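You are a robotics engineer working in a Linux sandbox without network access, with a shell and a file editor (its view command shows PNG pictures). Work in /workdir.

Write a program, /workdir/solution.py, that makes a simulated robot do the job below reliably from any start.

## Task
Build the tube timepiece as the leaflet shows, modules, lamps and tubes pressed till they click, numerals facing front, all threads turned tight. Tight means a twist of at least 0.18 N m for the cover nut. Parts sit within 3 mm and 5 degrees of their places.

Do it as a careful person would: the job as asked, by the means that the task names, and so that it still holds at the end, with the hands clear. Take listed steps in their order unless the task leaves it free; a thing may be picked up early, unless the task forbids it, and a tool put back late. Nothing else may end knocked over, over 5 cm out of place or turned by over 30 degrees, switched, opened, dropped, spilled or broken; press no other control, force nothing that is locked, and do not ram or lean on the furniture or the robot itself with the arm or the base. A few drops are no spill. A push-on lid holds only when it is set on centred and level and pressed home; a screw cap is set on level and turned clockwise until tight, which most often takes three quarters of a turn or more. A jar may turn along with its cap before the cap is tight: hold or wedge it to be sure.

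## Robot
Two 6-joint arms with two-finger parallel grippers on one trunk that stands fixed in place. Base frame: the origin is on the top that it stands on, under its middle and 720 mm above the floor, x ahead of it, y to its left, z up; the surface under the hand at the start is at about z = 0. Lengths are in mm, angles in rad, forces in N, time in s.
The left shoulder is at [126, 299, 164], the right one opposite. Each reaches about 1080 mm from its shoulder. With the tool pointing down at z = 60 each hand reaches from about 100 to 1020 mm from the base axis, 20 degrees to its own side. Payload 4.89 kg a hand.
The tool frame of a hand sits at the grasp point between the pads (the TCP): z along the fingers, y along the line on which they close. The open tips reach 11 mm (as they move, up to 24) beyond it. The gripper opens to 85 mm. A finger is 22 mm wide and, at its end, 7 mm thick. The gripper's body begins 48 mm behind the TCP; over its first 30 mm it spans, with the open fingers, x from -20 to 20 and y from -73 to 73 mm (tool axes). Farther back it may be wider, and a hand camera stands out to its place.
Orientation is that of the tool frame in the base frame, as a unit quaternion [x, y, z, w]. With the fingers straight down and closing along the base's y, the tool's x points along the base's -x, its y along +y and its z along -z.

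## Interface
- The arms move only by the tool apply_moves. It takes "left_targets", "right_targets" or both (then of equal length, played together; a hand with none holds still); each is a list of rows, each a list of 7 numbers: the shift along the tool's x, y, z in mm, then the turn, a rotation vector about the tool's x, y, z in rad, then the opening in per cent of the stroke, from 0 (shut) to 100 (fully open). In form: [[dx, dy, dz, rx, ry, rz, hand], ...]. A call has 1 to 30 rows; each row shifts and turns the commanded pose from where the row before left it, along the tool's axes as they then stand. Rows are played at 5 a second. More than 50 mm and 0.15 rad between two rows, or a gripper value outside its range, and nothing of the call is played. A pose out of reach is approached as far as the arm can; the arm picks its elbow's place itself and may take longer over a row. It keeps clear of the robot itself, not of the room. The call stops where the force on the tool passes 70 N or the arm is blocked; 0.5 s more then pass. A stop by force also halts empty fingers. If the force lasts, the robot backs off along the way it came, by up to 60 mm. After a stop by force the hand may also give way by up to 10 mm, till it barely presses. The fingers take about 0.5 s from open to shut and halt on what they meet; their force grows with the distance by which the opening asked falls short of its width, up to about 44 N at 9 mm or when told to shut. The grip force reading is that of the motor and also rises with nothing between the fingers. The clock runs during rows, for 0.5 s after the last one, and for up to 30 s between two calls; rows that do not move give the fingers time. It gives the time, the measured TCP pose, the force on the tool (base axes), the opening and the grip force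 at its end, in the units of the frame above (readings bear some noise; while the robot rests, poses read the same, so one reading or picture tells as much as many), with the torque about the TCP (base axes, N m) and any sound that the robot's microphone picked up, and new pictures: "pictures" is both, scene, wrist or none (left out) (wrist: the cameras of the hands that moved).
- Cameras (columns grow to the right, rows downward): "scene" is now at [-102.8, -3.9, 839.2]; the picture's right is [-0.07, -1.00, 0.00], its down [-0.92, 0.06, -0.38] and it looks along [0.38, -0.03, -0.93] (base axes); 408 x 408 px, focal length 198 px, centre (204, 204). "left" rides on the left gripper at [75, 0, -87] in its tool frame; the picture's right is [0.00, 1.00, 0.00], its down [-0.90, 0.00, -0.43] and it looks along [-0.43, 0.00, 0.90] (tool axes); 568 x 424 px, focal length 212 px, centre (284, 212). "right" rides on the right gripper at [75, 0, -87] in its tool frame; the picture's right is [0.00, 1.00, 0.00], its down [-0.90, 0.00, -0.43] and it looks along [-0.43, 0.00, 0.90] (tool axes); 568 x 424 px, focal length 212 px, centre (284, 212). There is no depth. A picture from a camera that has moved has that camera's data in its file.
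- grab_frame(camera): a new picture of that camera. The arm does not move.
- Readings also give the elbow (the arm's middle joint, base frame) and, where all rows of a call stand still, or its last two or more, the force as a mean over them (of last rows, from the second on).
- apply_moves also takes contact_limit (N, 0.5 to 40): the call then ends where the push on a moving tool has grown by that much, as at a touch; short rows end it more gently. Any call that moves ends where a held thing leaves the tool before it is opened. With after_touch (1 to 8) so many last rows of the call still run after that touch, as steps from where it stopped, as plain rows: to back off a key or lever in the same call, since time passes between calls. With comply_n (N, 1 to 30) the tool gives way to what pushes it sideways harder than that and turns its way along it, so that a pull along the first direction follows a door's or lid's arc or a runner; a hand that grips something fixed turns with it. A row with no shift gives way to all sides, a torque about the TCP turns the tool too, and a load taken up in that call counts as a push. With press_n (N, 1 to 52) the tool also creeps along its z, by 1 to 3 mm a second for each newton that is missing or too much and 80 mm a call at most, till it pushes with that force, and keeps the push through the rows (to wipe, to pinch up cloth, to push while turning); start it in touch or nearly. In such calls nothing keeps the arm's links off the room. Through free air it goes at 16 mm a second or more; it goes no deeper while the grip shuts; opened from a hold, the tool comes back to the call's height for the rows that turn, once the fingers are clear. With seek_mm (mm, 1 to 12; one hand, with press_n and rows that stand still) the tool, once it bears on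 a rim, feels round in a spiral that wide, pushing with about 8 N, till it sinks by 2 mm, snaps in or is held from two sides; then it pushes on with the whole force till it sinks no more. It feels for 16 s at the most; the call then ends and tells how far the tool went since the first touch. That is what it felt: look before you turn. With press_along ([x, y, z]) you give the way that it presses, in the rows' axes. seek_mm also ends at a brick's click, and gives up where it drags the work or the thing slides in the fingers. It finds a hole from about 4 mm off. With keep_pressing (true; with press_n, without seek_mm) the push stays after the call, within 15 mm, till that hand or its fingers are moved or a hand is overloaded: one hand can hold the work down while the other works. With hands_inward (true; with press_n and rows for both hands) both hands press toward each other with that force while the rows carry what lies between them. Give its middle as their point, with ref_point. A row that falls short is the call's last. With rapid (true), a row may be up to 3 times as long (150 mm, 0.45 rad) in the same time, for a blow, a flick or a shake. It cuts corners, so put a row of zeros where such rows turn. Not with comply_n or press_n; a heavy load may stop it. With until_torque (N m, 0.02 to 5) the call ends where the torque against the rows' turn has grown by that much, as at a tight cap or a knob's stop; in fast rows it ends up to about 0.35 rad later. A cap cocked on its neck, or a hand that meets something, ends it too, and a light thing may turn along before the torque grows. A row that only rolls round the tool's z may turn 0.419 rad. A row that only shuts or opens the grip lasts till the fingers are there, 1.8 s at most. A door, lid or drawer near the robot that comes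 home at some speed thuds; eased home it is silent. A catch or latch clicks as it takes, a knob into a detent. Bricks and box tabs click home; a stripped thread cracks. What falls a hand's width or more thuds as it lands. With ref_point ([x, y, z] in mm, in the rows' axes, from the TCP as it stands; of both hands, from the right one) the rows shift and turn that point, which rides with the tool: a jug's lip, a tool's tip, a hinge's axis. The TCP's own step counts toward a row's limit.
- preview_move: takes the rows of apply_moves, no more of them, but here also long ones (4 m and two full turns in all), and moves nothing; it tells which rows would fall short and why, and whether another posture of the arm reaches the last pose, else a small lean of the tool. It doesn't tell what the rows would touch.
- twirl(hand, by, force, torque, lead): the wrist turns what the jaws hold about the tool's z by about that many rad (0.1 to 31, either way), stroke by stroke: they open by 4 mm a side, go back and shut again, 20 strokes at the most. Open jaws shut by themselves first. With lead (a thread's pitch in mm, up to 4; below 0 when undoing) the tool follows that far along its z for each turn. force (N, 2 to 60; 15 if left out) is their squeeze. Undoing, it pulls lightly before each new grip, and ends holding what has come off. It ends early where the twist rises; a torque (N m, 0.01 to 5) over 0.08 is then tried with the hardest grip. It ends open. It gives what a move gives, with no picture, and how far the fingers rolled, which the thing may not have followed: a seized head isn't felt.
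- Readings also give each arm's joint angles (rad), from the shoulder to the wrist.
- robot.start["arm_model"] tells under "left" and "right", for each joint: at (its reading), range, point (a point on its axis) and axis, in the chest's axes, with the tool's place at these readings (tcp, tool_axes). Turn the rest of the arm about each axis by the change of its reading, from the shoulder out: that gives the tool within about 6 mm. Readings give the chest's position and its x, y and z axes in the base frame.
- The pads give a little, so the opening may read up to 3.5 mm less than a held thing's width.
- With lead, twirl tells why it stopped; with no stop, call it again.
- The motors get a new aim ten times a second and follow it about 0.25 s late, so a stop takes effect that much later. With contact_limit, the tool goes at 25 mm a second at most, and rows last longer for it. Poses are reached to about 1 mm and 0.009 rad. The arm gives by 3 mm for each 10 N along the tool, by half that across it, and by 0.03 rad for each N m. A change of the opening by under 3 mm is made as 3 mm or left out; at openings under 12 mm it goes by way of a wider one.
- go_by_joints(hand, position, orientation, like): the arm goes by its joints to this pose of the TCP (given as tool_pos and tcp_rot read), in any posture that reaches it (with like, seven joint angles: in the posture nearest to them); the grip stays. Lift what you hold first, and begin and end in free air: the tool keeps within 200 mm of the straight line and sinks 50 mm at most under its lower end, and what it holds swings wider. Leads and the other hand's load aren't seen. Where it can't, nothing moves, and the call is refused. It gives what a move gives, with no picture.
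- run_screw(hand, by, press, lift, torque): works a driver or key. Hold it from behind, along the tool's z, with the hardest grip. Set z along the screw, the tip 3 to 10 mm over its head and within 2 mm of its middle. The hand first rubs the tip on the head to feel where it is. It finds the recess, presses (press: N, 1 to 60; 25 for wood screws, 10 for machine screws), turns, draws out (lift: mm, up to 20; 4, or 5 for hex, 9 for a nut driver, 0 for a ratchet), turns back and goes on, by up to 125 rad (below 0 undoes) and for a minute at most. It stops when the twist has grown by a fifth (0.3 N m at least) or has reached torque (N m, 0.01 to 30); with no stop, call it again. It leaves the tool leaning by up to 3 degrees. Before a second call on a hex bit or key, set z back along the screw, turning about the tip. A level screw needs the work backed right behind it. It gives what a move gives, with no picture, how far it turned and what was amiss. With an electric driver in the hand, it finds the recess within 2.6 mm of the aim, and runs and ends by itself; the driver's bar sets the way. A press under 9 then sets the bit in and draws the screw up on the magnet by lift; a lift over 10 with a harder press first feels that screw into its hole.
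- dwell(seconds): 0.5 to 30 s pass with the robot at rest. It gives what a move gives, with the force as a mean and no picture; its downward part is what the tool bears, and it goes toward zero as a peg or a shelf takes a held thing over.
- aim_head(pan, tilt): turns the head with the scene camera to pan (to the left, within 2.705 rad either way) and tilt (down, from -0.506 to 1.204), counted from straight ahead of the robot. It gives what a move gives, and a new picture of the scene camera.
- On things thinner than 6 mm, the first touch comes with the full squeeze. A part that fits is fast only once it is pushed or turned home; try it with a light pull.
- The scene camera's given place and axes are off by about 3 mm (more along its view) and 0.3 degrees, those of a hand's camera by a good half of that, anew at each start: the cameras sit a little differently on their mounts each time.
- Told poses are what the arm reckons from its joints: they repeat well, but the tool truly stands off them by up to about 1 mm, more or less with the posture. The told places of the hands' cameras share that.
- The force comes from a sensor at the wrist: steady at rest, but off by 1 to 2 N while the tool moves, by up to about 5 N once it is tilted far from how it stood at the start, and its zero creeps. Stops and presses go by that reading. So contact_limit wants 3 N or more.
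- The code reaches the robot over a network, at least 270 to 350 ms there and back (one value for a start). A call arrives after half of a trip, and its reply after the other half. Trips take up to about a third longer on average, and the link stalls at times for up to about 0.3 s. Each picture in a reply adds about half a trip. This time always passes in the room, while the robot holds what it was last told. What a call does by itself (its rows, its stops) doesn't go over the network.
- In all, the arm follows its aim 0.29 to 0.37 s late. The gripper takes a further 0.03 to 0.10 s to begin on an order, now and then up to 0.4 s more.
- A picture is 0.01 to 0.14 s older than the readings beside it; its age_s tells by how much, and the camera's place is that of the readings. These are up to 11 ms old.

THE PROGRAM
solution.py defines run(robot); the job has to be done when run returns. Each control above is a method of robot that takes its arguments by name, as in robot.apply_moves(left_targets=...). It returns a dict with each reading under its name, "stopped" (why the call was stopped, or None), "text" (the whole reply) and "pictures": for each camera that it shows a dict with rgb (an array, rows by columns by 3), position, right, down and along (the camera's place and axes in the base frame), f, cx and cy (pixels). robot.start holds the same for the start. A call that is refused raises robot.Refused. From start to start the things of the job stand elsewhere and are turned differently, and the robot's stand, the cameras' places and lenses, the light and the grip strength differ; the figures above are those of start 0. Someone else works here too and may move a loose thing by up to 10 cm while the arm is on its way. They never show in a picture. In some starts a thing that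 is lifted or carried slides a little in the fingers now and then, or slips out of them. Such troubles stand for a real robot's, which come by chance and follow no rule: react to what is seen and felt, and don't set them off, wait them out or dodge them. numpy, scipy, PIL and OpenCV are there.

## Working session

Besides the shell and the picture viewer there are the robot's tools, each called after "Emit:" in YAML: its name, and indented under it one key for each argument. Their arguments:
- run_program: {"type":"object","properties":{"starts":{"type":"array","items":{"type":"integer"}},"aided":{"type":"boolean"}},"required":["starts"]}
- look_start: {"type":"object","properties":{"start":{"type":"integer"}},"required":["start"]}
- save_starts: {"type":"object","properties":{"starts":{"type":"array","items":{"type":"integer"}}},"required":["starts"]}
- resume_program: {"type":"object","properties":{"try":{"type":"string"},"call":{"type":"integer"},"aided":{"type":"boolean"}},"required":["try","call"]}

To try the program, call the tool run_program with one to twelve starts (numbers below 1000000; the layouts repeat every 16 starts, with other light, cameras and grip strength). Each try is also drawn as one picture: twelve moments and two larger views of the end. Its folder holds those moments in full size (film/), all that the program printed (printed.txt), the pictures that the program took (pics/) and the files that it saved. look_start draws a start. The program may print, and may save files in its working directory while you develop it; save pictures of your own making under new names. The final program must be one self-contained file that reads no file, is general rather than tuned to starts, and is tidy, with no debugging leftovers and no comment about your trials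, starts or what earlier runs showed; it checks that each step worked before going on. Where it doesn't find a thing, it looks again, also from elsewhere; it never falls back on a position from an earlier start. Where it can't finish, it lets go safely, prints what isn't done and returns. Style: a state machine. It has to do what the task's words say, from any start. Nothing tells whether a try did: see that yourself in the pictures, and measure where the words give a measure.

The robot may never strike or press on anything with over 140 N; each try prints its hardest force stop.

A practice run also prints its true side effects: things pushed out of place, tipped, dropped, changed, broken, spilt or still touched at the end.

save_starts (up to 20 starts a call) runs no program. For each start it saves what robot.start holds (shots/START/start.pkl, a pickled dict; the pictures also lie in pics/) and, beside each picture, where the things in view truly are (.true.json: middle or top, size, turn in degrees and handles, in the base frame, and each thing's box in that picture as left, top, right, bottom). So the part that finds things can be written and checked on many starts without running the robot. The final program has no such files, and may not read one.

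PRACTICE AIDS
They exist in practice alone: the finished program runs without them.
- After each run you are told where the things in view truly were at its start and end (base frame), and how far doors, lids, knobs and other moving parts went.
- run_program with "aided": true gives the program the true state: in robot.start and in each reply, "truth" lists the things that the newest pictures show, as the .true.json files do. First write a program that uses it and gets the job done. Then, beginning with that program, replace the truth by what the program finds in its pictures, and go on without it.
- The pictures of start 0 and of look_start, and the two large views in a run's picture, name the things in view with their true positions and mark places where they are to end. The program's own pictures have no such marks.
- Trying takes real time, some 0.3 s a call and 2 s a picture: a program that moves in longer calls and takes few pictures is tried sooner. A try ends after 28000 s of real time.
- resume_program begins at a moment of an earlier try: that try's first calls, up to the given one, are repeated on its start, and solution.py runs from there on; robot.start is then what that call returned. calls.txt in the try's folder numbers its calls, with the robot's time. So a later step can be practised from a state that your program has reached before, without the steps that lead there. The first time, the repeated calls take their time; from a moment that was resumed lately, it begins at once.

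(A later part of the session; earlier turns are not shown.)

```bash
cd /workdir && cat src/g_find.py src/h_grasp.py src/i_chart.py
```

```text
# ---------------------------------------------------------------- finding things in pictures

def find_mat(views):
    """The bench, from where the blue mat lies in pictures of the scene camera, or None."""
    step = 4
    xs, ys = np.arange(60, 620, step), np.arange(-SHOULDER[1] - 20 - MAT_LENGTH, 1300, step)
    points, evidence = lattice(xs, ys, [0]), 0
    for view in views:
        seen = view.look_up(view.clear, points) > 0.99
        blueness = view.look_up(view.tones[..., 1] - view.tones[..., 0], points)
        bare = np.median(blueness[seen & (points[:, 0] < 200) & (np.abs(points[:, 1]) < 500)])
        evidence = evidence + seen * (2 * within(blueness - bare, (0.12, 0.42), 0.06) - 1)
    evidence = np.clip(evidence, -1, 1).reshape(len(xs), len(ys)).astype(np.float32)
    mat = np.ones((MAT_DEPTH // step, MAT_LENGTH // step), np.float32)
    _, best, _, (column, row) = cv2.minMaxLoc(cv2.matchTemplate(evidence, mat, cv2.TM_CCORR))
    return Bench(float(xs[row] + MAT_DEPTH), float(ys[column] + MAT_LENGTH)) if best > 0.1 * mat.size else None


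def visible_edges(view, kind, frame, others=()):
    edges = kind.edges(carry(inverse(frame), view.eye))
    return edges[view.shows(carry(frame, edges[:, :3]), [*kind.at(frame), *others])]


def fit(views, kind, frame, spreads, others=(), reaches=(3.0, 2.0, 1.25), pivot=None):
    """Refines a thing's pose from its edges, and tells what share of them was found in place.

    Spreads are along and about the pivot's axes; the pivot is upright in the thing's middle unless given.
    """
    pivot = pose(carry(frame, kind.middle)) if pivot is None else pivot
    local = inverse(pivot) @ frame
    sights = [(view, visible_edges(view, kind, frame, others),
               lambda params, base=inverse(view.frame) @ pivot: base @ nudge(params) @ local) for view in views]
    if sum(len(edges) for _, edges, _ in sights) < 12:
        return frame, 0.0
    params, share, _ = register([sight for sight in sights if len(sight[1])], spreads, reaches)
    return pivot @ nudge(params) @ local, share


class Search:
    """Looks for things by their colours in one view, leaving aside what the known things explain."""

    def __init__(self, view, bench, known):
        self.view, self.bench, self.known = view, bench, known
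        solids, self.explained = solids_of(known), np.zeros(view.clear.shape, np.float32)
        for colour in {solid.colour for solid in solids} - {'any', 'metal'}:
            near = view.covered([solid for solid in solids if solid.colour == colour], 3)
            self.explained = np.maximum(self.explained, near * (view.paint(colour) > 0.1))
        self.layers = {}

    def layer(self, colour, corner, size):
        """A window of the evidence for a colour: 1 for it, 0 against it, a half where the picture does not tell."""
        if colour not in self.layers:
            layer = np.where(self.view.clear, self.view.paint(colour) * (1 - self.explained / 2), 0.5)
            self.layers[colour] = layer.astype(np.float32)
        move = np.float32([[1, 0, -corner[0]], [0, 1, -corner[1]]])
        return cv2.warpAffine(self.layers[colour], move, tuple(size), flags=cv2.INTER_NEAREST, borderValue=0.5)

    def sketch(self, kind, frame, margin):
        """The thing drawn into a window of the picture: the window's corner and a mask for each colour."""
        relative, side = inverse(self.view.frame) @ frame, np.sign(carry(inverse(frame), self.view.eye)[2])
        pixels = np.clip(self.view.pixels(carry(relative, kind.corners)), -60, np.add(self.view.clear.shape[::-1], 60))
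        corner = pixels.min(0).astype(int) - margin
        labels = np.zeros((pixels.max(0).astype(int) + margin + 1 - corner)[::-1], np.uint8)
        colours = list(dict.fromkeys(solid.colour for solid in kind.solids))
        for solid in sorted(kind.solids, key=lambda solid: side * solid.frame[2, 3]):
            fill(labels, self.view.pixels(carry(relative, solid.corners())) - corner, 1 + colours.index(solid.colour))
            for x, radius in solid.bores:
                fill(labels, self.view.pixels(carry(relative, DRUM[:16] * (radius, radius, 2) + (x, 0, 2))) - corner, 0)
        return corner, {colour: labels == 1 + index for index, colour in enumerate(colours)}

    def compare(self, kind, frame, reach):
        """Shifts a pose by up to reach mm to where its colours agree best. Returns the agreement and the pose."""
        middle = carry(frame, kind.middle)
        scale = self.view.scale(middle)
        reach, total = int(reach * scale) + 1, 0
        corner, masks = self.sketch(kind, frame, 0)
        for colour in masks.keys() - {'any'}:
            layer = self.layer(colour, corner - reach, np.add(masks[colour].shape[::-1], 2 * reach))
            gain = 2 * layer - 1 if colour == kind.key else layer - max(layer.mean(), 0.3)
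            total = total + cv2.matchTemplate(gain, masks[colour].astype(np.float32), cv2.TM_CCORR)
        _, best, _, shift = cv2.minMaxLoc(total)
        moved = self.view.ground(self.view.project(middle) + shift - reach, middle[2])
        return best / scale ** 2, shifted(frame, moved - middle)

    def overlap(self, kind, frame):
        """How fully the key colour fills its place and keeps to it, from 0 to 1."""
        rim = int(5 * self.view.scale(carry(frame, kind.middle))) + 2
        corner, masks = self.sketch(kind, frame, rim)
        key = masks[kind.key]
        layer = self.layer(kind.key, corner, key.shape[::-1])
        outside = ndimage.distance_transform_edt(~np.any(list(masks.values()), axis=0))
        told = layer != 0.5
        spill = layer[told & (outside > 1.5) & (outside <= rim)].sum()
        return layer[told & key].sum() / (max((told & key).sum(), 0.6 * key.sum()) + spill + 1e-6)

    def spots(self, kind):
        """Pixels in the middle of patches of the key colour that are about as large as they should be."""
        evidence = self.view.paint(kind.key) * (1 - self.explained)
        labels, count = ndimage.label(cv2.dilate(evidence, np.ones((5, 5), np.uint8)) > 0.5)
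        indices = np.arange(1, count + 1)
        for area, (row, column) in zip(ndimage.sum(evidence, labels, indices),
                                       ndimage.center_of_mass(evidence, labels, indices)):
            point = self.view.ground((column, row), 12)
            if self.bench.holds(point) and 10 < area / self.view.scale(point) ** 2 < 6 * kind.radius ** 2:
                yield np.array([column, row])

    def guesses(self, kind, pixel):
        """For each way in which a thing could rest with its key colour at this pixel, the pose that suits best."""
        grounds = [(None, 0.0, kind.tips)] + [(None, SUNK, (0,))] * (kind in SLOTS)
        grounds += [(thing, thing.frame[2, 3] + TOPS[thing.kind], kind.tips) for thing in self.known if thing.kind in TOPS]
        for thing, height, tips in grounds:
            for tip in tips:
                lying = shifted(kind.lying(tip), height * Z)
                place = self.view.ground(pixel, carry(lying, kind.keynote)[2])
                if thing and np.any(np.abs(carry(inverse(thing.frame), place)[:2]) > thing.kind.corners.max(0)[:2]):
                    continue
                frames = [turn(Z, yaw) @ lying for yaw in range(0, 1 if kind.period == 0 and tip % 180 == 0 else 360, 15)]
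                yield max((self.compare(kind, shifted(frame, place - carry(frame, kind.keynote)), kind.radius / 3)
                           for frame in frames), key=lambda result: result[0])


def find_slab(searches, kind, bench, level=0.0):
    """The likeliest place of a large, flat thing in several views, with its overlap for a merit."""
    step, top = 3, next(solid for solid in kind.solids if solid.colour == kind.key)
    height = top.frame[2, 3] + top.half[2] + level
    xs, ys = np.arange(-60, bench.far + 30, step), np.arange(bench.left - MAT_LENGTH - 150, bench.left + 140, step)
    points, sums, counts = lattice(xs, ys, [height]), 0, 0.1
    for search in searches:
        weight = search.view.look_up(search.view.clear, points) * bench.holds(points, 10)
        sums = sums + weight * (search.view.look_up(search.view.paint(kind.key) * (1 - search.explained), points) - 0.3)
        counts = counts + weight
    evidence, best = (sums / counts).reshape(len(xs), len(ys)).astype(np.float32), []
    span = np.arange(-50, 51) * step
    for yaw in range(0, 180, 3):
        beyond = (np.abs(carry(turn(Z, -yaw), lattice(span, span, [0]))) - top.half)[:, :2].max(1)
        kernel = np.select([beyond < 0, beyond < 12], [1, -1]).reshape(len(span), -1).astype(np.float32)
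        _, value, _, (column, row) = cv2.minMaxLoc(cv2.filter2D(evidence, -1, kernel, borderType=cv2.BORDER_CONSTANT))
        best.append((value, xs[row], ys[column], yaw))
    _, x, y, yaw = max(best)
    frames = [upright(x, y, level, yaw + flip) for flip in range(0, kind.period, 180)]
    frame = max(frames, key=lambda frame: sum(search.compare(kind, frame, 4)[0] for search in searches))
    return Thing(kind, frame, max(search.overlap(kind, frame) for search in searches))


LEVEL, SURE, TALLEST = (3, 3, 0.7, 0, 0, 1), 0.45, 75.0


def home_in(views, kind, frame, spreads, others=(), pivot=None):
    """Fits a pose in a wide and then in a narrow stage."""
    frame, _ = fit(views, kind, frame, spreads, others, (8, 6, 4), pivot)
    return fit(views, kind, frame, spreads, others, pivot=pivot)


def find_again(view, bench, kind, frame, others=()):
    """A large thing's pose in a view: near the given pose if it fits there, else wherever its colours show."""
    found, share = home_in([view], kind, frame, LEVEL, others)
    if share < 0.5:
        rough = find_slab([Search(view, bench, [])], kind, bench).frame
        found, share = max([(found, share), home_in([view], kind, rough, LEVEL, others)], key=lambda fit: fit[1])
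    if share < 0.3:
        raise Trouble(f'the {kind.name} does not show')
    return found


def sight_of(view, thing, solids):
    """How much a view has to say about a thing: little if it is far off, nothing if it is hidden."""
    points = carry(thing.frame, thing.kind.middle + (thing.kind.corners - thing.kind.middle) / 2)
    seen = view.shows(points[points[:, 2] >= np.median(points[:, 2])], solids).mean()
    return min(view.scale(thing.middle), 1.3) ** 2 * max(2 * seen - 1, 0)


def judge(searches, kind, frame, solids, free=False):
    """Refines a rough pose in the views that show it best, and gives it a merit by its colours and edges."""
    weights = np.array([sight_of(search.view, Thing(kind, frame), solids) for search in searches])
    chosen = [index for index in np.argsort(-weights)[:3] if weights[index] > 0.2 * weights.max()]
    if not chosen:
        return Thing(kind, frame)
    standing = kind.period == 0 and abs(frame[2, 2]) > 0.99
    spreads = (3, 3, 2 * free, 8 * free, 8 * free, 0 if standing else 8)
    frame, share = home_in([searches[index].view for index in chosen], kind, frame, spreads, solids)
    overlap = np.average([searches[index].overlap(kind, frame) for index in chosen], weights=weights[chosen])
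    return Thing(kind, frame, (overlap + share) / 2)


def find_parts(views, bench, known, kind, near=None, within_mm=np.inf):
    """The parts of a kind that the views show besides the known things, the surest first."""
    searches, solids, found, tried = [Search(view, bench, known) for view in views], solids_of(known), [], []
    spots = [(search, pixel, search.view.ground(pixel, kind.keynote[2])) for search in searches
             for pixel in search.spots(kind)]
    for search, pixel, place in sorted(spots, key=lambda spot: -spot[0].view.scale(spot[2])):
        if near is not None and np.linalg.norm((place - near)[:2]) > within_mm:
            continue
        if any(np.linalg.norm(search.view.project(thing.middle) - pixel) < kind.radius * search.view.scale(place)
               for thing in found) or sum(np.linalg.norm(place - other) < 12 for other in tried) > 1:
            continue
        tried.append(place)
        guesses = sorted(search.guesses(kind, pixel), key=lambda guess: -guess[0])
        things = [judge(searches, kind, frame, solids) for value, frame in guesses[:5] if value > 0.4 * guesses[0][0]]
        best = max(things, key=lambda thing: thing.merit + 0.06 * (lean_of(thing.frame) < 1), default=None)
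        if DEBUG and things: print('     ',kind.name,place.round(),' '.join('%.2f(z%.0f t%.0f y%.0f)'%(t.merit,t.frame[2,3],lean_of(t.frame),yaw_of(t.frame)) for t in things))
        if best and best.merit > SURE and all(np.linalg.norm(best.middle - thing.middle) > 10 for thing in found):
            found.append(best)
    return sorted(found, key=lambda thing: -thing.merit)


def read_mark(view, frame, solids):
    """A tube's pose turned so that its white mark is at its front, or None if the view does not show the mark."""
    angles = np.arange(0, 360, 3)
    out = np.column_stack([np.sin(np.radians(angles)), -np.cos(np.radians(angles)), 0 * angles])
    ring = carry(frame, 9.6 * out + 11 * Z)
    rays = view.eye - ring
    facing = (out @ frame[:3, :3].T * rays).sum(1) / np.linalg.norm(rays, axis=1)
    seen = (facing > 0.15) & (facing > 0.4 * facing.max()) & view.shows(ring, solids)
    light = np.mean([view.look_up(view.tones[..., 2], ring + rise * frame[:3, 2]) for rise in (-0.7, 0.7)], axis=0)
    light = ndimage.uniform_filter1d(light, 5, mode='wrap')
    peak = np.where(seen, light - np.maximum(np.roll(light, 8), np.roll(light, -8)), 0)
    if DEBUG: print('      mark %.2f at %d'%(peak.max(),yaw_of(frame)+angles[peak.argmax()]))
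    return frame @ turn(Z, angles[peak.argmax()]) if peak.max() > 0.45 else None
DEBUG=True


# ---------------------------------------------------------------- choosing how to take a part

LEANS = (0, 6, -6, 12, -12, 20, -20, 28, -28, 36, -36, 42, -42, 48, -48, 55, -55, 62, -62)
BITES = lattice(np.arange(2, 12.1, 0.5), np.arange(-8, 8.1))
HOVER, RELEASE, SWEEP, STROKE = 55.0, 9.0, 24, 15


@dataclass
class Grasp:
    """A way to take a part and to set it down: held is the part's pose in the tool's frame."""
    hand: str
    pinch: Pinch
    opening: float
    held: np.ndarray
    seat: np.ndarray
    cost: float


def spun(frame, degrees):
    """A pose turned about the upright through its origin."""
    return pose(frame[:3, 3], (turn(Z, degrees) @ frame)[:3, :3])


def way_out(tool):
    """The direction nearest to upward in which the open fingers slide off a part."""
    way = Z - tool[2, 1] * tool[:3, 1]
    return way / np.linalg.norm(way)


def holds(thing):
    """The ways in which the fingers can close on a thing as it lies: cost, pinch and its pose in the tool's frame."""
    ground, (depth, side) = thing.bottom if lean_of(thing.frame) > 5 else 0, BITES.T
    for pinch, flip, lean in itertools.product(thing.kind.pinches, (90, 270), LEANS):
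        square = pose(pinch.point) @ turn(Z, pinch.azimuth) @ turn(Y, -pinch.elevation) @ turn(Z, flip) @ DOWN
        x, slope, z = (thing.frame @ square)[2, :3]
        if abs(slope) > (0.1 if thing.kind.period == 0 else 0.5):
            continue
        tilt = wrap(lean + np.degrees(np.arctan2(-x, -z)))
        local = square @ turn(Y, tilt)
        quality = np.minimum(depth, 11 - np.abs(side)) + 0.05 * (depth - np.abs(side))
        for frame, floor in ((local, pinch.floor), (thing.frame @ local, ground + 1.3)):
            dip = 11 * abs(frame[2, 0]) + (pinch.width / 2 + 12) * abs(frame[2, 1])
            quality[frame[2, 3] + depth * frame[2, 2] + side * frame[2, 0] - dip < floor - 0.11] = 0
        best = np.argmax(quality)
        if quality[best] >= 2:
            local = local @ pose((side[best], 0, depth[best] - tip_reach(pinch.width)))
            cost = pinch.cost + abs(lean) + abs(tilt) + 60 * abs(slope) + 10 * max(3.5 - quality[best], 0)
            yield cost, pinch, inverse(local)


def shortage(planner, tools, opening, wanted):
    """The cost of lacking room at these poses; infinite where one of them is not free."""
    cost = 0
    for tool, least in zip(tools, wanted):
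        own, things = planner.room(tool, opening)
        if own < -14 or things < least:
            return np.inf
        cost = max(cost, 1.5 * max(14 - own, 0) + 3 * max(-own, 0) + 5 * max(least + 3 - things, 0) * (least > 1))
    return cost


def picking_cost(planner, tool, pinch):
    """The cost of coming down on a part and the opening to do it with."""
    tools = [shifted(tool, height * way_out(tool)) for height in (0, 5, 14, 30, HOVER)]
    return min((shortage(planner, tools, pinch.width + spare, (0.6, 2, 2.5, 3, 5)) + cost, pinch.width + spare)
               for spare, cost in ((13, 0), (8, 8)))


def stroke(planner, tool, opening, limit=300):
    """How far the tool can turn clockwise from here."""
    return next((angle - STROKE for angle in range(STROKE, limit + 1, STROKE)
                 if min(planner.room(spun(tool, -angle), opening)) < 1.5), limit)


def working_turns(planner, kind, tool, opening):
    """The turns by which the hand works a part into its seat."""
    if kind is NUT:
        return -np.arange(stroke(planner, tool, opening), 0, -2 * STROKE)[::-1]
    return SWEEP * np.array([0.5, 1, -0.5, -1] if kind is TUBE else [])


def setting_cost(planner, kind, tool, pinch, plinth):
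    """The cost of setting a part down with the tool at this pose: on the plinth if one is given."""
    opening, lean = pinch.width + RELEASE, lean_of(tool @ DOWN)
    tools = [shifted(tool, height * Z) for height in (0, 10, 30, HOVER)]
    if plinth is None:
        return shortage(planner, tools, opening, (0.5, 3, 5, 5)) if lean < 70 and abs(tool[2, 1]) < 0.3 else np.inf
    cost = shortage(planner, tools, opening, (0.5, 1.5, 3, 5)) if lean < (1 if kind is NUT else 50) else np.inf
    turns = working_turns(planner, kind, tool, opening) if cost < np.inf else []
    if kind is NUT:
        cost += -6000 / turns[-1] if len(turns) > 2 else np.inf
    if kind is TUBE:
        cost = max(cost, shortage(planner, [spun(tool, angle) for angle in turns], opening, (0, 0, 0, 0)))
    return cost + np.linalg.norm((carry(tool, CAMERA) - plinth[:3, 3])[:2]) / 20


def best_seat(planner, kind, pinch, held, seats, plinth, limit=np.inf, known=None):
    """The cheapest of the seats, each a cost and a pose, for a part that is held so. None if all exceed the limit."""
    best, known, grip = None, {} if known is None else known, inverse(held)
    for cost, seat in seats:
        if cost < limit:
            key = (planner.hand, pinch.width, *(np.round((seat @ grip)[:3].ravel(), 2) + 0))
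            if key not in known:
                known[key] = setting_cost(planner, kind, seat @ grip, pinch, plinth)
            if cost + known[key] < limit:
                limit, best = cost + known[key], seat
    return limit, best


def best_grasp(planners, thing, seats, plinth, active, failed=()):
    """The cheapest way to bring a thing to one of the seats, or None. Poses like those that failed cost more."""
    best, known = None, {}
    for cost, pinch, held in sorted(holds(thing), key=lambda hold: hold[0]):
        for hand, planner in planners.items():
            limit, tool = best.cost if best else np.inf, thing.frame @ inverse(held)
            if cost + 12 * (plinth is not None) < limit and (pinch.firm or plinth is None):
                pick_cost, opening = picking_cost(planner, tool, pinch)
                spent = cost + pick_cost + 6 * (hand != active) + sum(20 * (angle_between(tool, other) < 20)
                                                                      for other in failed)
                if spent < limit:
                    set_cost, seat = best_seat(planner, thing.kind, pinch, held, seats, plinth, limit - spent, known)
                    best = best if seat is None else Grasp(hand, pinch, opening, held, seat, spent + set_cost)
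    return best


def turned(seat, step):
    """A seat at each of the turns at which a part may sit in it."""
    return [spun(seat, angle) for angle in range(0, 360, step)]


class Chart:
    """What is known of the bench and of the things on it."""

    def __init__(self, bench):
        self.bench, self.things, self.floor = bench, [], TALLEST
        self.load = self.held = None

    def all_of(self, kind):
        return [thing for thing in self.things if thing.kind is kind]

    def loose(self, *kinds):
        return [thing for thing in self.apart_from() if thing.kind in kinds and not thing.seated]

    def apart_from(self, *things):
        return [thing for thing in self.things if thing not in things and thing is not self.load]

    @property
    def plinth(self):
        return self.all_of(PLINTH)[0]

    def searches(self, views, *without):
        return [Search(view, self.bench, self.apart_from(*without)) for view in views]

    def judge(self, views, thing, free=False):
        return judge(self.searches(views, thing), thing.kind, thing.frame, solids_of(self.apart_from(thing)), free)

    def measure(self, host, view, in_the_way=()):
        """Brings the plinth or the holder, with all that sits on it, to where a view shows it."""
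        solids = [*solids_of(self.apart_from(host), glass=True), *in_the_way]
        frame = find_again(view, self.bench, host.kind, upright(*host.frame[:2, 3], 0, yaw_of(host.frame)), solids)
        change = frame @ inverse(host.frame)
        for thing in self.things:
            if thing is host or thing.seated and host.kind is PLINTH:
                thing.frame = change @ thing.frame

    def free_slots(self, kind, *without):
        """The places in the holder in which no part of this kind is known to stand."""
        slots = [holder.frame @ pose(slot) for holder in self.all_of(TUBE_HOLDER) for slot in SLOTS[kind]]
        parts = [thing for thing in self.apart_from(*without) if thing.kind is kind]
        return [slot for slot in slots if all(distance(slot, part.frame) > 20 for part in parts)]

    def find_slab(self, views, kind, levels=(0,)):
        searches = self.searches(views)
        found = [self.judge(views, find_slab(searches, kind, self.bench, level)) for level in levels]
        return [thing for thing in sorted(found, key=lambda thing: -thing.merit)[:1] if thing.merit > SURE]

    def find_tube_holder(self, views):
        """The holder, turned so that the tubes in it stand at their end."""
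        def tubes_at_end(frame):
            return sum(self.judge(views, Thing(TUBE, frame @ pose(slot))).merit for slot in SLOTS[TUBE][:2])

        return [Thing(TUBE_HOLDER, max(holder.frame, spun(holder.frame, 180), key=tubes_at_end))
                for holder in self.find_slab(views, TUBE_HOLDER)]

    def find(self, views, kind, near=None, within_mm=np.inf):
        """Things of a kind that the views show and that are not on the chart.

        Tubes are looked for outside of their holder only near a given place.
        """
        if kind is COVER:
            return self.find_slab(views, COVER, (REST_TOP, 0))
        if kind is TUBE:
            tubes = [self.judge(views, Thing(TUBE, slot)) for slot in self.free_slots(TUBE)]
            tubes = [tube for tube in tubes if tube.merit > 0.4]
            if tubes or near is None:
                return tubes
        return find_parts(views, self.bench, self.apart_from(), kind, near, within_mm)

    def revise(self, views):
        """Forgets the loose parts that the views show to be gone, and notes the missing things that they show."""
        for thing in self.loose(*KIT):
            if max(sight_of(view, thing, solids_of(self.apart_from(thing))) for view in views) > 0.5:
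                if self.judge(views, thing).merit < 0.28:
                    print(f'the {thing.kind.name} is no longer where it was')
                    self.things.remove(thing)
        if not self.all_of(TUBE_HOLDER):
            self.things += self.find_tube_holder(views)
        for kind in (COVER, TUBE, *MODULES, NUT, LAMP, SPACER):
            missing = KIT[kind] - len(self.all_of(kind))
            for thing in self.find(views, kind)[:missing] if missing else ():
                self.note(thing)

    def note(self, thing):
        """Puts a part on the chart, and with it what it rests in."""
        self.things.append(thing)
        if thing.kind is COVER and thing.frame[2, 3] > REST_TOP / 2 and not self.all_of(COVER_REST):
            self.things.append(Thing(COVER_REST, shifted(thing.frame, -REST_TOP * Z)))
        if thing.kind in MODULES and abs(thing.frame[2, 3] - SUNK) < 1 and not self.all_of(MODULE_HOLDER):
            self.things.append(Thing(MODULE_HOLDER, thing.frame @ inverse(pose(SLOTS[thing.kind][0]))))
```

```bash
cd /workdir && cat src/j_cell.py; sed -n 1,260p src/k_build.py
```

```text
# ---------------------------------------------------------------- the robot at its bench

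NEAR, WIDE = 170.0, 330.0


@dataclass
class Shot:
    """A picture of a hand's camera, with how the robot stood."""
    hand: str
    picture: dict
    tool: np.ndarray
    blockers: list


class Cell:
    """The robot, with what it has learnt of its cameras and of the bench."""

    def __init__(self, robot):
        self.robot, self.chart = robot, None
        self.arms = {hand: Arm(robot, hand) for hand in HANDS}
        self.lenses = {hand: self.told_lens(hand) for hand in HANDS}
        self.arm, self.parked, self.shunned = self.arms[HANDS[0]], set(), []

    @property
    def joints(self):
        return {hand: arm.joints for hand, arm in self.arms.items()}

    def told_lens(self, hand):
        """A hand camera's pose in the tool's frame and its zoom, before calibration."""
        return inverse(told_pose(self.robot.start, hand)) @ camera_pose(self.robot.start['pictures'][hand]), 1.0

    def planner(self, hand, *without):
        other = PARKED if self.parked else self.arms[HANDS[hand == 'right']].joints
        solids = solids_of(self.chart.apart_from(*without), glass=True)
        shunned = [joints for whose, joints in self.shunned if whose == hand and joints is not None]
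        return Planner(hand, other, self.chart.bench, solids, self.chart.floor, shunned)

    def way(self, arm, stops, load=None, *without):
        """A free way to the first of the stops, such that the robot itself accepts it and the further stops.

        Postures at which this fails are shunned from then on.
        """
        for _ in range(5):
            planner = self.planner(arm.hand, *without)
            escape = planner.escape(arm.aim, arm.opening, load)
            path = planner.route([arm.aim, *escape][-1], stops[0], arm.opening, load)
            balk = stops[0] if path is None else arm.balks_at(escape + path, stops[1:])
            if balk is None:
                return escape + path
            print('      balk',arm.hand,'no route' if path is None else 'refused',balk[:3,3],joints_for(arm.hand,balk),np.round(planner.room(balk,arm.opening,load)))
            self.shunned.append((arm.hand, joints_for(arm.hand, balk)))
            if any(distance(balk, stop) + angle_between(balk, stop) < 15 for stop in stops):
                break
        raise Blocked(f'no free way for the {arm.hand} arm')

    def travel(self, arm, *stops):
        load = carry(self.chart.held, self.chart.load.kind.points) if self.chart.load else None
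        arm.follow(self.way(arm, stops, load))

    def park(self, hand):
        if hand not in self.parked:
            try:
                self.travel(self.arms[hand], forward(hand, PARKED)[0])
            except Blocked:
                raise Trouble(f'the {hand} arm cannot stand up') from None
            self.parked.add(hand)

    def go(self, hand, tool, *beyond):
        """Takes this hand to a pose through free air, with the other arm parked, if it can go on from there."""
        self.park(HANDS[hand == 'right'])
        self.arm = self.arms[hand]
        self.parked.discard(hand)
        self.travel(self.arm, on_grid(tool), *beyond)
        self.arm.settle(on_grid(tool))

    def overview(self, pan):
        picture = self.robot.aim_head(pan=pan, tilt=1.15)['pictures']['scene']
        return View(picture, camera_pose(picture), robot_solids(self.joints))

    def shoot(self):
        arm = self.arm
        arm.rest(pictures='wrist')
        fingers = [solid.moved(arm.measured) for solid in hand_solids(arm.gap)]
        return Shot(arm.hand, arm.reply['pictures'][arm.hand], arm.measured,
                    robot_solids(self.joints, arm.hand) + fingers)

    def view(self, shot):
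        mount, zoom = self.lenses[shot.hand]
        view = View(shot.picture, shot.tool @ mount, shot.blockers, zoom)
        view.balance(self.chart.bench, solids_of(self.chart.things, glass=True))
        return view

    def vantages(self, hands, target, reach, slant, dislike):
        """Free poses from which a hand's camera sees the target, the most fitting first."""
        options = []
        for hand, azimuth, lean, stretch in itertools.product(hands, range(0, 360, 15), (0, 12, -12, 24, -20, 36),
                                                              (1, 1.2, 1.5)):
            aside = np.clip(slant + lean, 12, 27)
            tool = turn(Z, azimuth) @ DOWN @ turn(Y, aside - slant - lean)
            ray = reach * stretch * carry(turn(Y, -aside), Z)
            tool = shifted(tool, target - carry(tool, CAMERA + ray))
            q = joints_for(hand, tool)
            if q is not None:
                effort = 5 * np.abs(q - self.arms[hand].joints).max() + 15 * (hand in self.parked)
                options.append((abs(lean) + 60 * (stretch - 1) + effort + dislike(carry(tool, CAMERA)), hand, tool))
        planners = {hand: self.planner(hand) for hand in hands}
        for _, hand, tool in sorted(options, key=lambda option: option[0]):
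            own, things = planners[hand].room(tool, self.arms[hand].opening)
            if own > 10 and things > 18 and planners[hand].sees(tool, target):
                yield hand, tool

    def look_at(self, target, reach=NEAR, slant=20, earlier=(), side=None, hands=HANDS):
        """A picture of the target, or None. It is taken slant degrees from overhead, from a given side if
        there is one, and else from another direction than the earlier cameras."""
        def dislike(eye):
            way = (eye - target) / np.linalg.norm(eye - target)
            if side is not None:
                return abs(wrap(np.degrees(np.arctan2(way[1], way[0])) - side))
            return sum(3 * max(40 - np.degrees(np.arccos(min(way @ (other - target) / np.linalg.norm(other - target), 1))), 0)
                       for other in earlier)

        for hand, tool in itertools.islice(self.vantages(hands, np.array(target, float), reach, slant, dislike), 3):
            try:
                self.go(hand, tool)
                return self.shoot()
            except Trouble as trouble:
                print(f'{trouble}; trying another place to look from')
        return None

    def calibrate(self, hand):
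        """Learns how a hand's camera sits on its mount from several pictures of the plinth."""
        plinth, shots = self.chart.plinth, []
        for place, reach, slant in ((0, 300, 10), (-50, NEAR, 30), (50, NEAR, 30), (0, 210, 35)):
            eyes = [shot.picture['position'] for shot in shots]
            shot = self.look_at(carry(plinth.frame, (place, 0, BOARD)), reach, slant, eyes, hands=[hand])
            if shot:
                shots.append(shot)
                self.chart.measure(plinth, self.view(shot))
        if len(shots) < 3:
            raise Trouble(f'the {hand} camera gets no view of the plinth')
        mount, zoom = self.lenses[hand]
        plinth.frame = upright(*plinth.frame[:2, 3], 0, yaw_of(plinth.frame))
        for reaches in ((6, 4, 3), (3, 2, 1.25)):
            sights = [(view, visible_edges(view, PLINTH, plinth.frame),
                       lambda p, camera=view.frame: np.diag([1 + p[9] / 100, 1 + p[9] / 100, 1, 1])
                       @ inverse(camera @ nudge(p)) @ plinth.frame @ upright(p[6], p[7], 0, p[8]))
                      for view in map(self.view, shots)]
            p, share, _ = register(sights, (2, 2, 3.5, 0.25, 0.25, 0.25, 3, 3, 1, 0.3), reaches)
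            mount, zoom = self.lenses[hand] = mount @ nudge(p), zoom * (1 + p[9] / 100)
            plinth.frame = plinth.frame @ upright(p[6], p[7], 0, p[8])
        print(hand, 'lens', mount[:3, 3]-CAMERA, np.degrees(Rotation.from_matrix((inverse(self.told_lens(hand)[0])@mount)[:3, :3]).as_rotvec()), '%.4f %.2f'%(zoom, share), plinth.frame[:2,3],'%.2f'%yaw_of(plinth.frame))
        if share < 0.4:
            self.lenses[hand] = self.told_lens(hand)
            raise Trouble(f'the pictures of the {hand} camera do not agree')
        return shots


# ---------------------------------------------------------------- the state machine

PECKS = [np.zeros(3), np.zeros(3), *[reach * carry(turn(Z, angle), X) for reach, step in ((0.9, 60), (1.8, 45))
                        for angle in range(0, 360, step)]]
SNAPPING = (*MODULES, LAMP, TUBE)
TIGHT, PATIENCE = 0.28, 330


def aim_for(held, place, level=False):
    """The pose on the arm's grid that brings a held part to a place. A slight lean makes up for the grid."""
    tool = place @ inverse(held)
    if level:
        turned = turn(Z, yaw_of(tool @ DOWN)) @ DOWN
        return on_grid(shifted(turned, place[:3, 3] - carry(turned, held[:3, 3])))
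    point, lever = np.round(tool[:3, 3]), place[:3, 3] - tool[:3, 3]
    lean = np.cross(lever, (tool[:3, 3] - point) * (1, 1, 0)) / (lever @ lever)
    return pose(point, Rotation.from_rotvec(lean).as_matrix() @ tool[:3, :3])


class Builder:
    """Each state is a method that does one step and returns the next state.

    The part in work is the thing. It goes to a seat on the plinth or, where no hold brings it there, to a
    spare place in its holder or on the mat to be taken anew. It is engaged once it is in its socket.
    Each step, and each setback all the more, wears the patience down; each part that is seated restores it.
    """

    def __init__(self, robot):
        self.cell = Cell(robot)
        self.open = list(range(len(SEATS)))
        self.thing = self.grasp = self.host = self.taken = self.hint = None
        self.patience, self.pecks, self.engaged, self.failed = PATIENCE, 0, False, []

    @property
    def arm(self):
        return self.cell.arm

    @property
    def chart(self):
        return self.cell.chart

    @property
    def kind(self):
        return SEATS[self.open[0]][0]

    @property
    def seat(self):
        """The number of the seat to which the part is going, or None if it goes to a spare place."""
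        if self.host is not self.chart.plinth:
            return None
        return min(self.open, key=lambda seat: distance(SEATS[seat][1], self.grasp.seat))

    @property
    def place(self):
        """Where the part in hand is to go."""
        return self.host.frame @ self.grasp.seat if self.host else self.grasp.seat

    @property
    def height(self):
        """How far the part in hand is above its place."""
        return (self.arm.measured @ self.chart.held - self.place)[2, 3]

    def run(self):
        state = self.prepare
        while state and self.patience > 0:
            self.patience -= 1
            state = self.attempt(state, self.recover)
        for state in (self.carry_away, self.put_down, self.stand_up):
            self.attempt(state)
        if self.open:
            print('Not done:', ', '.join(SEATS[seat][0].name for seat in self.open))

    def attempt(self, state, otherwise=None):
        try:
            return state()
        except (Trouble, self.cell.robot.Refused) as trouble:
            print(f'{state.__name__}: {trouble}')
            self.patience -= 20
            return otherwise

    # Finding the kit

    def prepare(self):
        """Stands both arms up, and finds the bench and the plinth with the scene camera."""
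        cell = self.cell
        bench = find_mat([cell.overview(0.0)]) or find_mat([cell.overview(pan) for pan in (-0.6, 0.6)])
        if bench is None:
            raise Trouble('the mat does not show')
        cell.chart = Chart(bench)
        for hand in HANDS:
            cell.park(hand)
        view = cell.overview(0.0)
        cell.chart.bench = bench = find_mat([view]) or bench
        view.balance(bench, [])
        cell.chart.things.append(find_slab([Search(view, bench, [])], PLINTH, bench))
        return self.survey

    def survey(self):
        """Calibrates both hand cameras on the plinth and charts the bench."""
        bench, shots = self.chart.bench, []
        for hand in ('left', 'right'):
            shots += self.cell.calibrate(hand)
            for y in bench.left - 110 - 260 * np.arange(4):
                if (y > 0) == (hand == 'left'):
                    shots.append(self.cell.look_at((bench.far - 170, y, 0), WIDE, 10, hands=[hand]))
        self.chart.revise([self.cell.view(shot) for shot in shots if shot])
        self.chart.floor = 0
        return self.choose

    def choose(self):
        """Picks the next part in the leaflet's order."""
        if not self.open:
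            return None
        loose = self.chart.loose(self.kind)
        if not loose:
            return self.search
        self.thing = min(loose, key=lambda thing: (thing.bottom < 20, thing.middle[0]))
        return self.locate

    def search(self):
        """Looks for a missing part: round where it was last seen, then all over the bench."""
        chart, bench, known, eyes = self.chart, self.chart.bench, self.chart.loose(self.kind), []
        hint = chart.plinth.middle if self.hint is None else self.hint
        spots = lattice((130, bench.far - 110), bench.left - 50 - 180 * np.arange(6), [0])
        for spot in [hint * (1, 1, 0)] * 2 + sorted(spots, key=lambda spot: np.linalg.norm(spot - hint)):
            shot = self.cell.look_at(spot, 240, 20, eyes)
            if shot:
                eyes.append(shot.picture['position'])
                view = self.cell.view(shot)
                chart.revise([view])
                if self.kind is TUBE and len(chart.all_of(TUBE)) < KIT[TUBE]:
                    chart.things += chart.find([view], TUBE, spot)[:1]
                if any(thing not in known for thing in chart.loose(self.kind)):
                    return self.choose
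        raise Trouble(f'no {self.kind.name} is to be seen')

    def locate(self):
        """Measures from two sides how the chosen part lies."""
        chart, thing, views = self.chart, self.thing, []
        self.hint = thing.middle
        if thing.kind is TUBE and lean_of(thing.frame) < 5:
            return self.read_tube if thing.bottom < 20 else self.plan
        for _ in range(2):
            shot = self.cell.look_at(thing.middle, NEAR, 28, [view.eye for view in views])
            views += [self.cell.view(shot)] if shot else []
        if not views:
            raise Trouble(f'no view of the {thing.kind.name}')
        chart.things.remove(thing)
        found = chart.find(views, thing.kind, thing.middle, 40)
        if found:
            self.thing = min(found, key=lambda other: np.linalg.norm(other.middle - thing.middle))
            if thing.kind in MODULES:
                free = chart.judge(views, self.thing, free=True)
                print('      level %.2f free %.2f lean %.0f'%(self.thing.merit,free.merit,lean_of(free.frame)))
                if free.merit > self.thing.merit + 0.05 or lean_of(self.thing.frame) > 5:
                    self.thing = free
            chart.note(self.thing)
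        chart.revise(views)
        return self.plan if self.thing in chart.things else self.choose

    def read_tube(self):
        """Measures where the chosen tube stands and which way its numeral faces. A hidden mark is turned to light."""
        chart, tube = self.chart, self.thing
        for side in yaw_of(tube.frame) - 90 + np.array([0, 50, -50, 110, -110, 180]):
            shot = self.cell.look_at(carry(tube.frame, 11 * Z), NEAR, 42, side=side)
            if shot:
                view = self.cell.view(shot)
                chart.revise([view])
                if tube not in chart.things:
                    return self.choose
                tube.frame = chart.judge([view], tube).frame
                frame = read_mark(view, tube.frame, solids_of(chart.apart_from(tube), glass=True))
                if frame is not None:
                    tube.frame = frame
                    return self.plan
        return self.plan_detour

    # Taking a part

    def open_seats(self):
        """The plinth, and the poses in which the chosen part may sit on it, each with a cost."""
        kind, plinth = self.thing.kind, self.chart.plinth
        step = 360 if kind is TUBE else kind.period or 15
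        return plinth, [(0, frame) for seat in self.open if SEATS[seat][0] is kind
                        for frame in turned(plinth.frame @ SEATS[seat][1], step)]

    def spare_places(self):
        """Where else the chosen part can stand, and on what: in its holder if it has pins, else on the mat.

        It may be let go from a little higher. One that lies on its back may be turned only part of the way.
        """
        thing, kind, holders = self.thing, self.thing.kind, self.chart.all_of(TUBE_HOLDER)
        if holders and kind in (LAMP, TUBE):
            places = [(12 * drop, frame) for drop in (0, 2.5) for slot in self.chart.free_slots(kind, thing)
                      for frame in turned(shifted(slot, drop * Z), 15)]
            return holders[0], [(cost, frame) for cost, frame in places
                                if kind is LAMP or angle_between(frame, thing.frame) > 115 or thing.frame[2, 2] < 0.9]
        spot = self.free_spot()
        tips = [0, *[sign * tip for tip in (40, 65, 85) if tip < lean_of(thing.frame) - 55 for sign in (1, -1)]]
        return None, [(2 * abs(tip) + 6 * drop, shifted(frame @ kind.lying(tip), drop * Z))
                      for tip in tips for drop in (0, 4, 7.5) for frame in turned(pose(spot), 30)]

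    def better_lies(self):
        """Poses on a free spot in which the chosen part lies as it does now, but can be taken to stand it up."""
        thing, (_, places) = self.thing, self.spare_places()
        lie = shifted(thing.frame, -np.append(thing.middle[:2], thing.bottom))
        frames = [spot @ lie for spot in turned(pose(self.free_spot()), 45)]
        grasps = [best_grasp(self.planners(), Thing(thing.kind, frame), places, None, self.arm.hand) for frame in frames]
        return None, [(grasp.cost, frame) for grasp, frame in zip(grasps, frames) if grasp]

    def planners(self):
        return {hand: self.cell.planner(hand, self.thing) for hand in HANDS}

    def choose_grasp(self, host, seats):
        """Takes on the best way to bring the chosen part to one of the seats. Returns whether there is one."""
        grasp = best_grasp(self.planners(), self.thing, seats, self.plinth_if(host), self.arm.hand, self.failed)
        if grasp:
            self.grasp = grasp
            self.head_for(host, grasp.seat)
        return bool(grasp)

    def plinth_if(self, host):
        return host.frame if host is self.chart.plinth else None

    def head_for(self, host, seat):
        self.host, self.grasp.seat = host, inverse(host.frame) @ seat if host else seat

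    def plan(self):
        """Chooses the hand, the hold and the seat."""
        thing, (plinth, seats) = self.thing, self.open_seats()
        nearest = min(seats, key=lambda seat: distance(seat[1], thing.frame) + angle_between(seat[1], thing.frame) / 99)
        self.engaged = bool(lean_of(thing.frame) < 5
                            and np.all(np.abs(nearest[1] - thing.frame)[:3, 3] < (2, 2, thing.kind.entry)))
        if self.choose_grasp(plinth, [nearest] if self.engaged else seats):
            return self.fetch
        self.engaged = False
        return self.plan_detour

    def plan_detour(self):
        """Chooses how to set a part down elsewhere, when no hold brings it to its seat."""
        if not self.choose_grasp(*self.spare_places()) and not self.choose_grasp(*self.better_lies()):
            raise Trouble(f'no way to take the {self.thing.kind.name}')
        return self.fetch

    def plan_anew(self):
        """Chooses another place for the part in hand."""
        planner = self.cell.planner(self.arm.hand)
        for host, seats in [self.open_seats(), self.spare_places()][self.seat is None:]:
            _, seat = best_seat(planner, self.thing.kind, self.grasp.pinch, self.chart.held, seats, self.plinth_if(host))
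            if seat is not None:
                self.head_for(host, seat)
                return self.bring
        raise Trouble(f'no place for the {self.thing.kind.name}')

    def free_spot(self):
        """A free spot on the bench near the chosen part that both hands can reach."""
        thing, bench = self.thing, self.chart.bench
        spots = lattice(np.arange(160, bench.far - 70, 15), np.arange(bench.left - MAT_LENGTH, bench.left, 15), [0])
```

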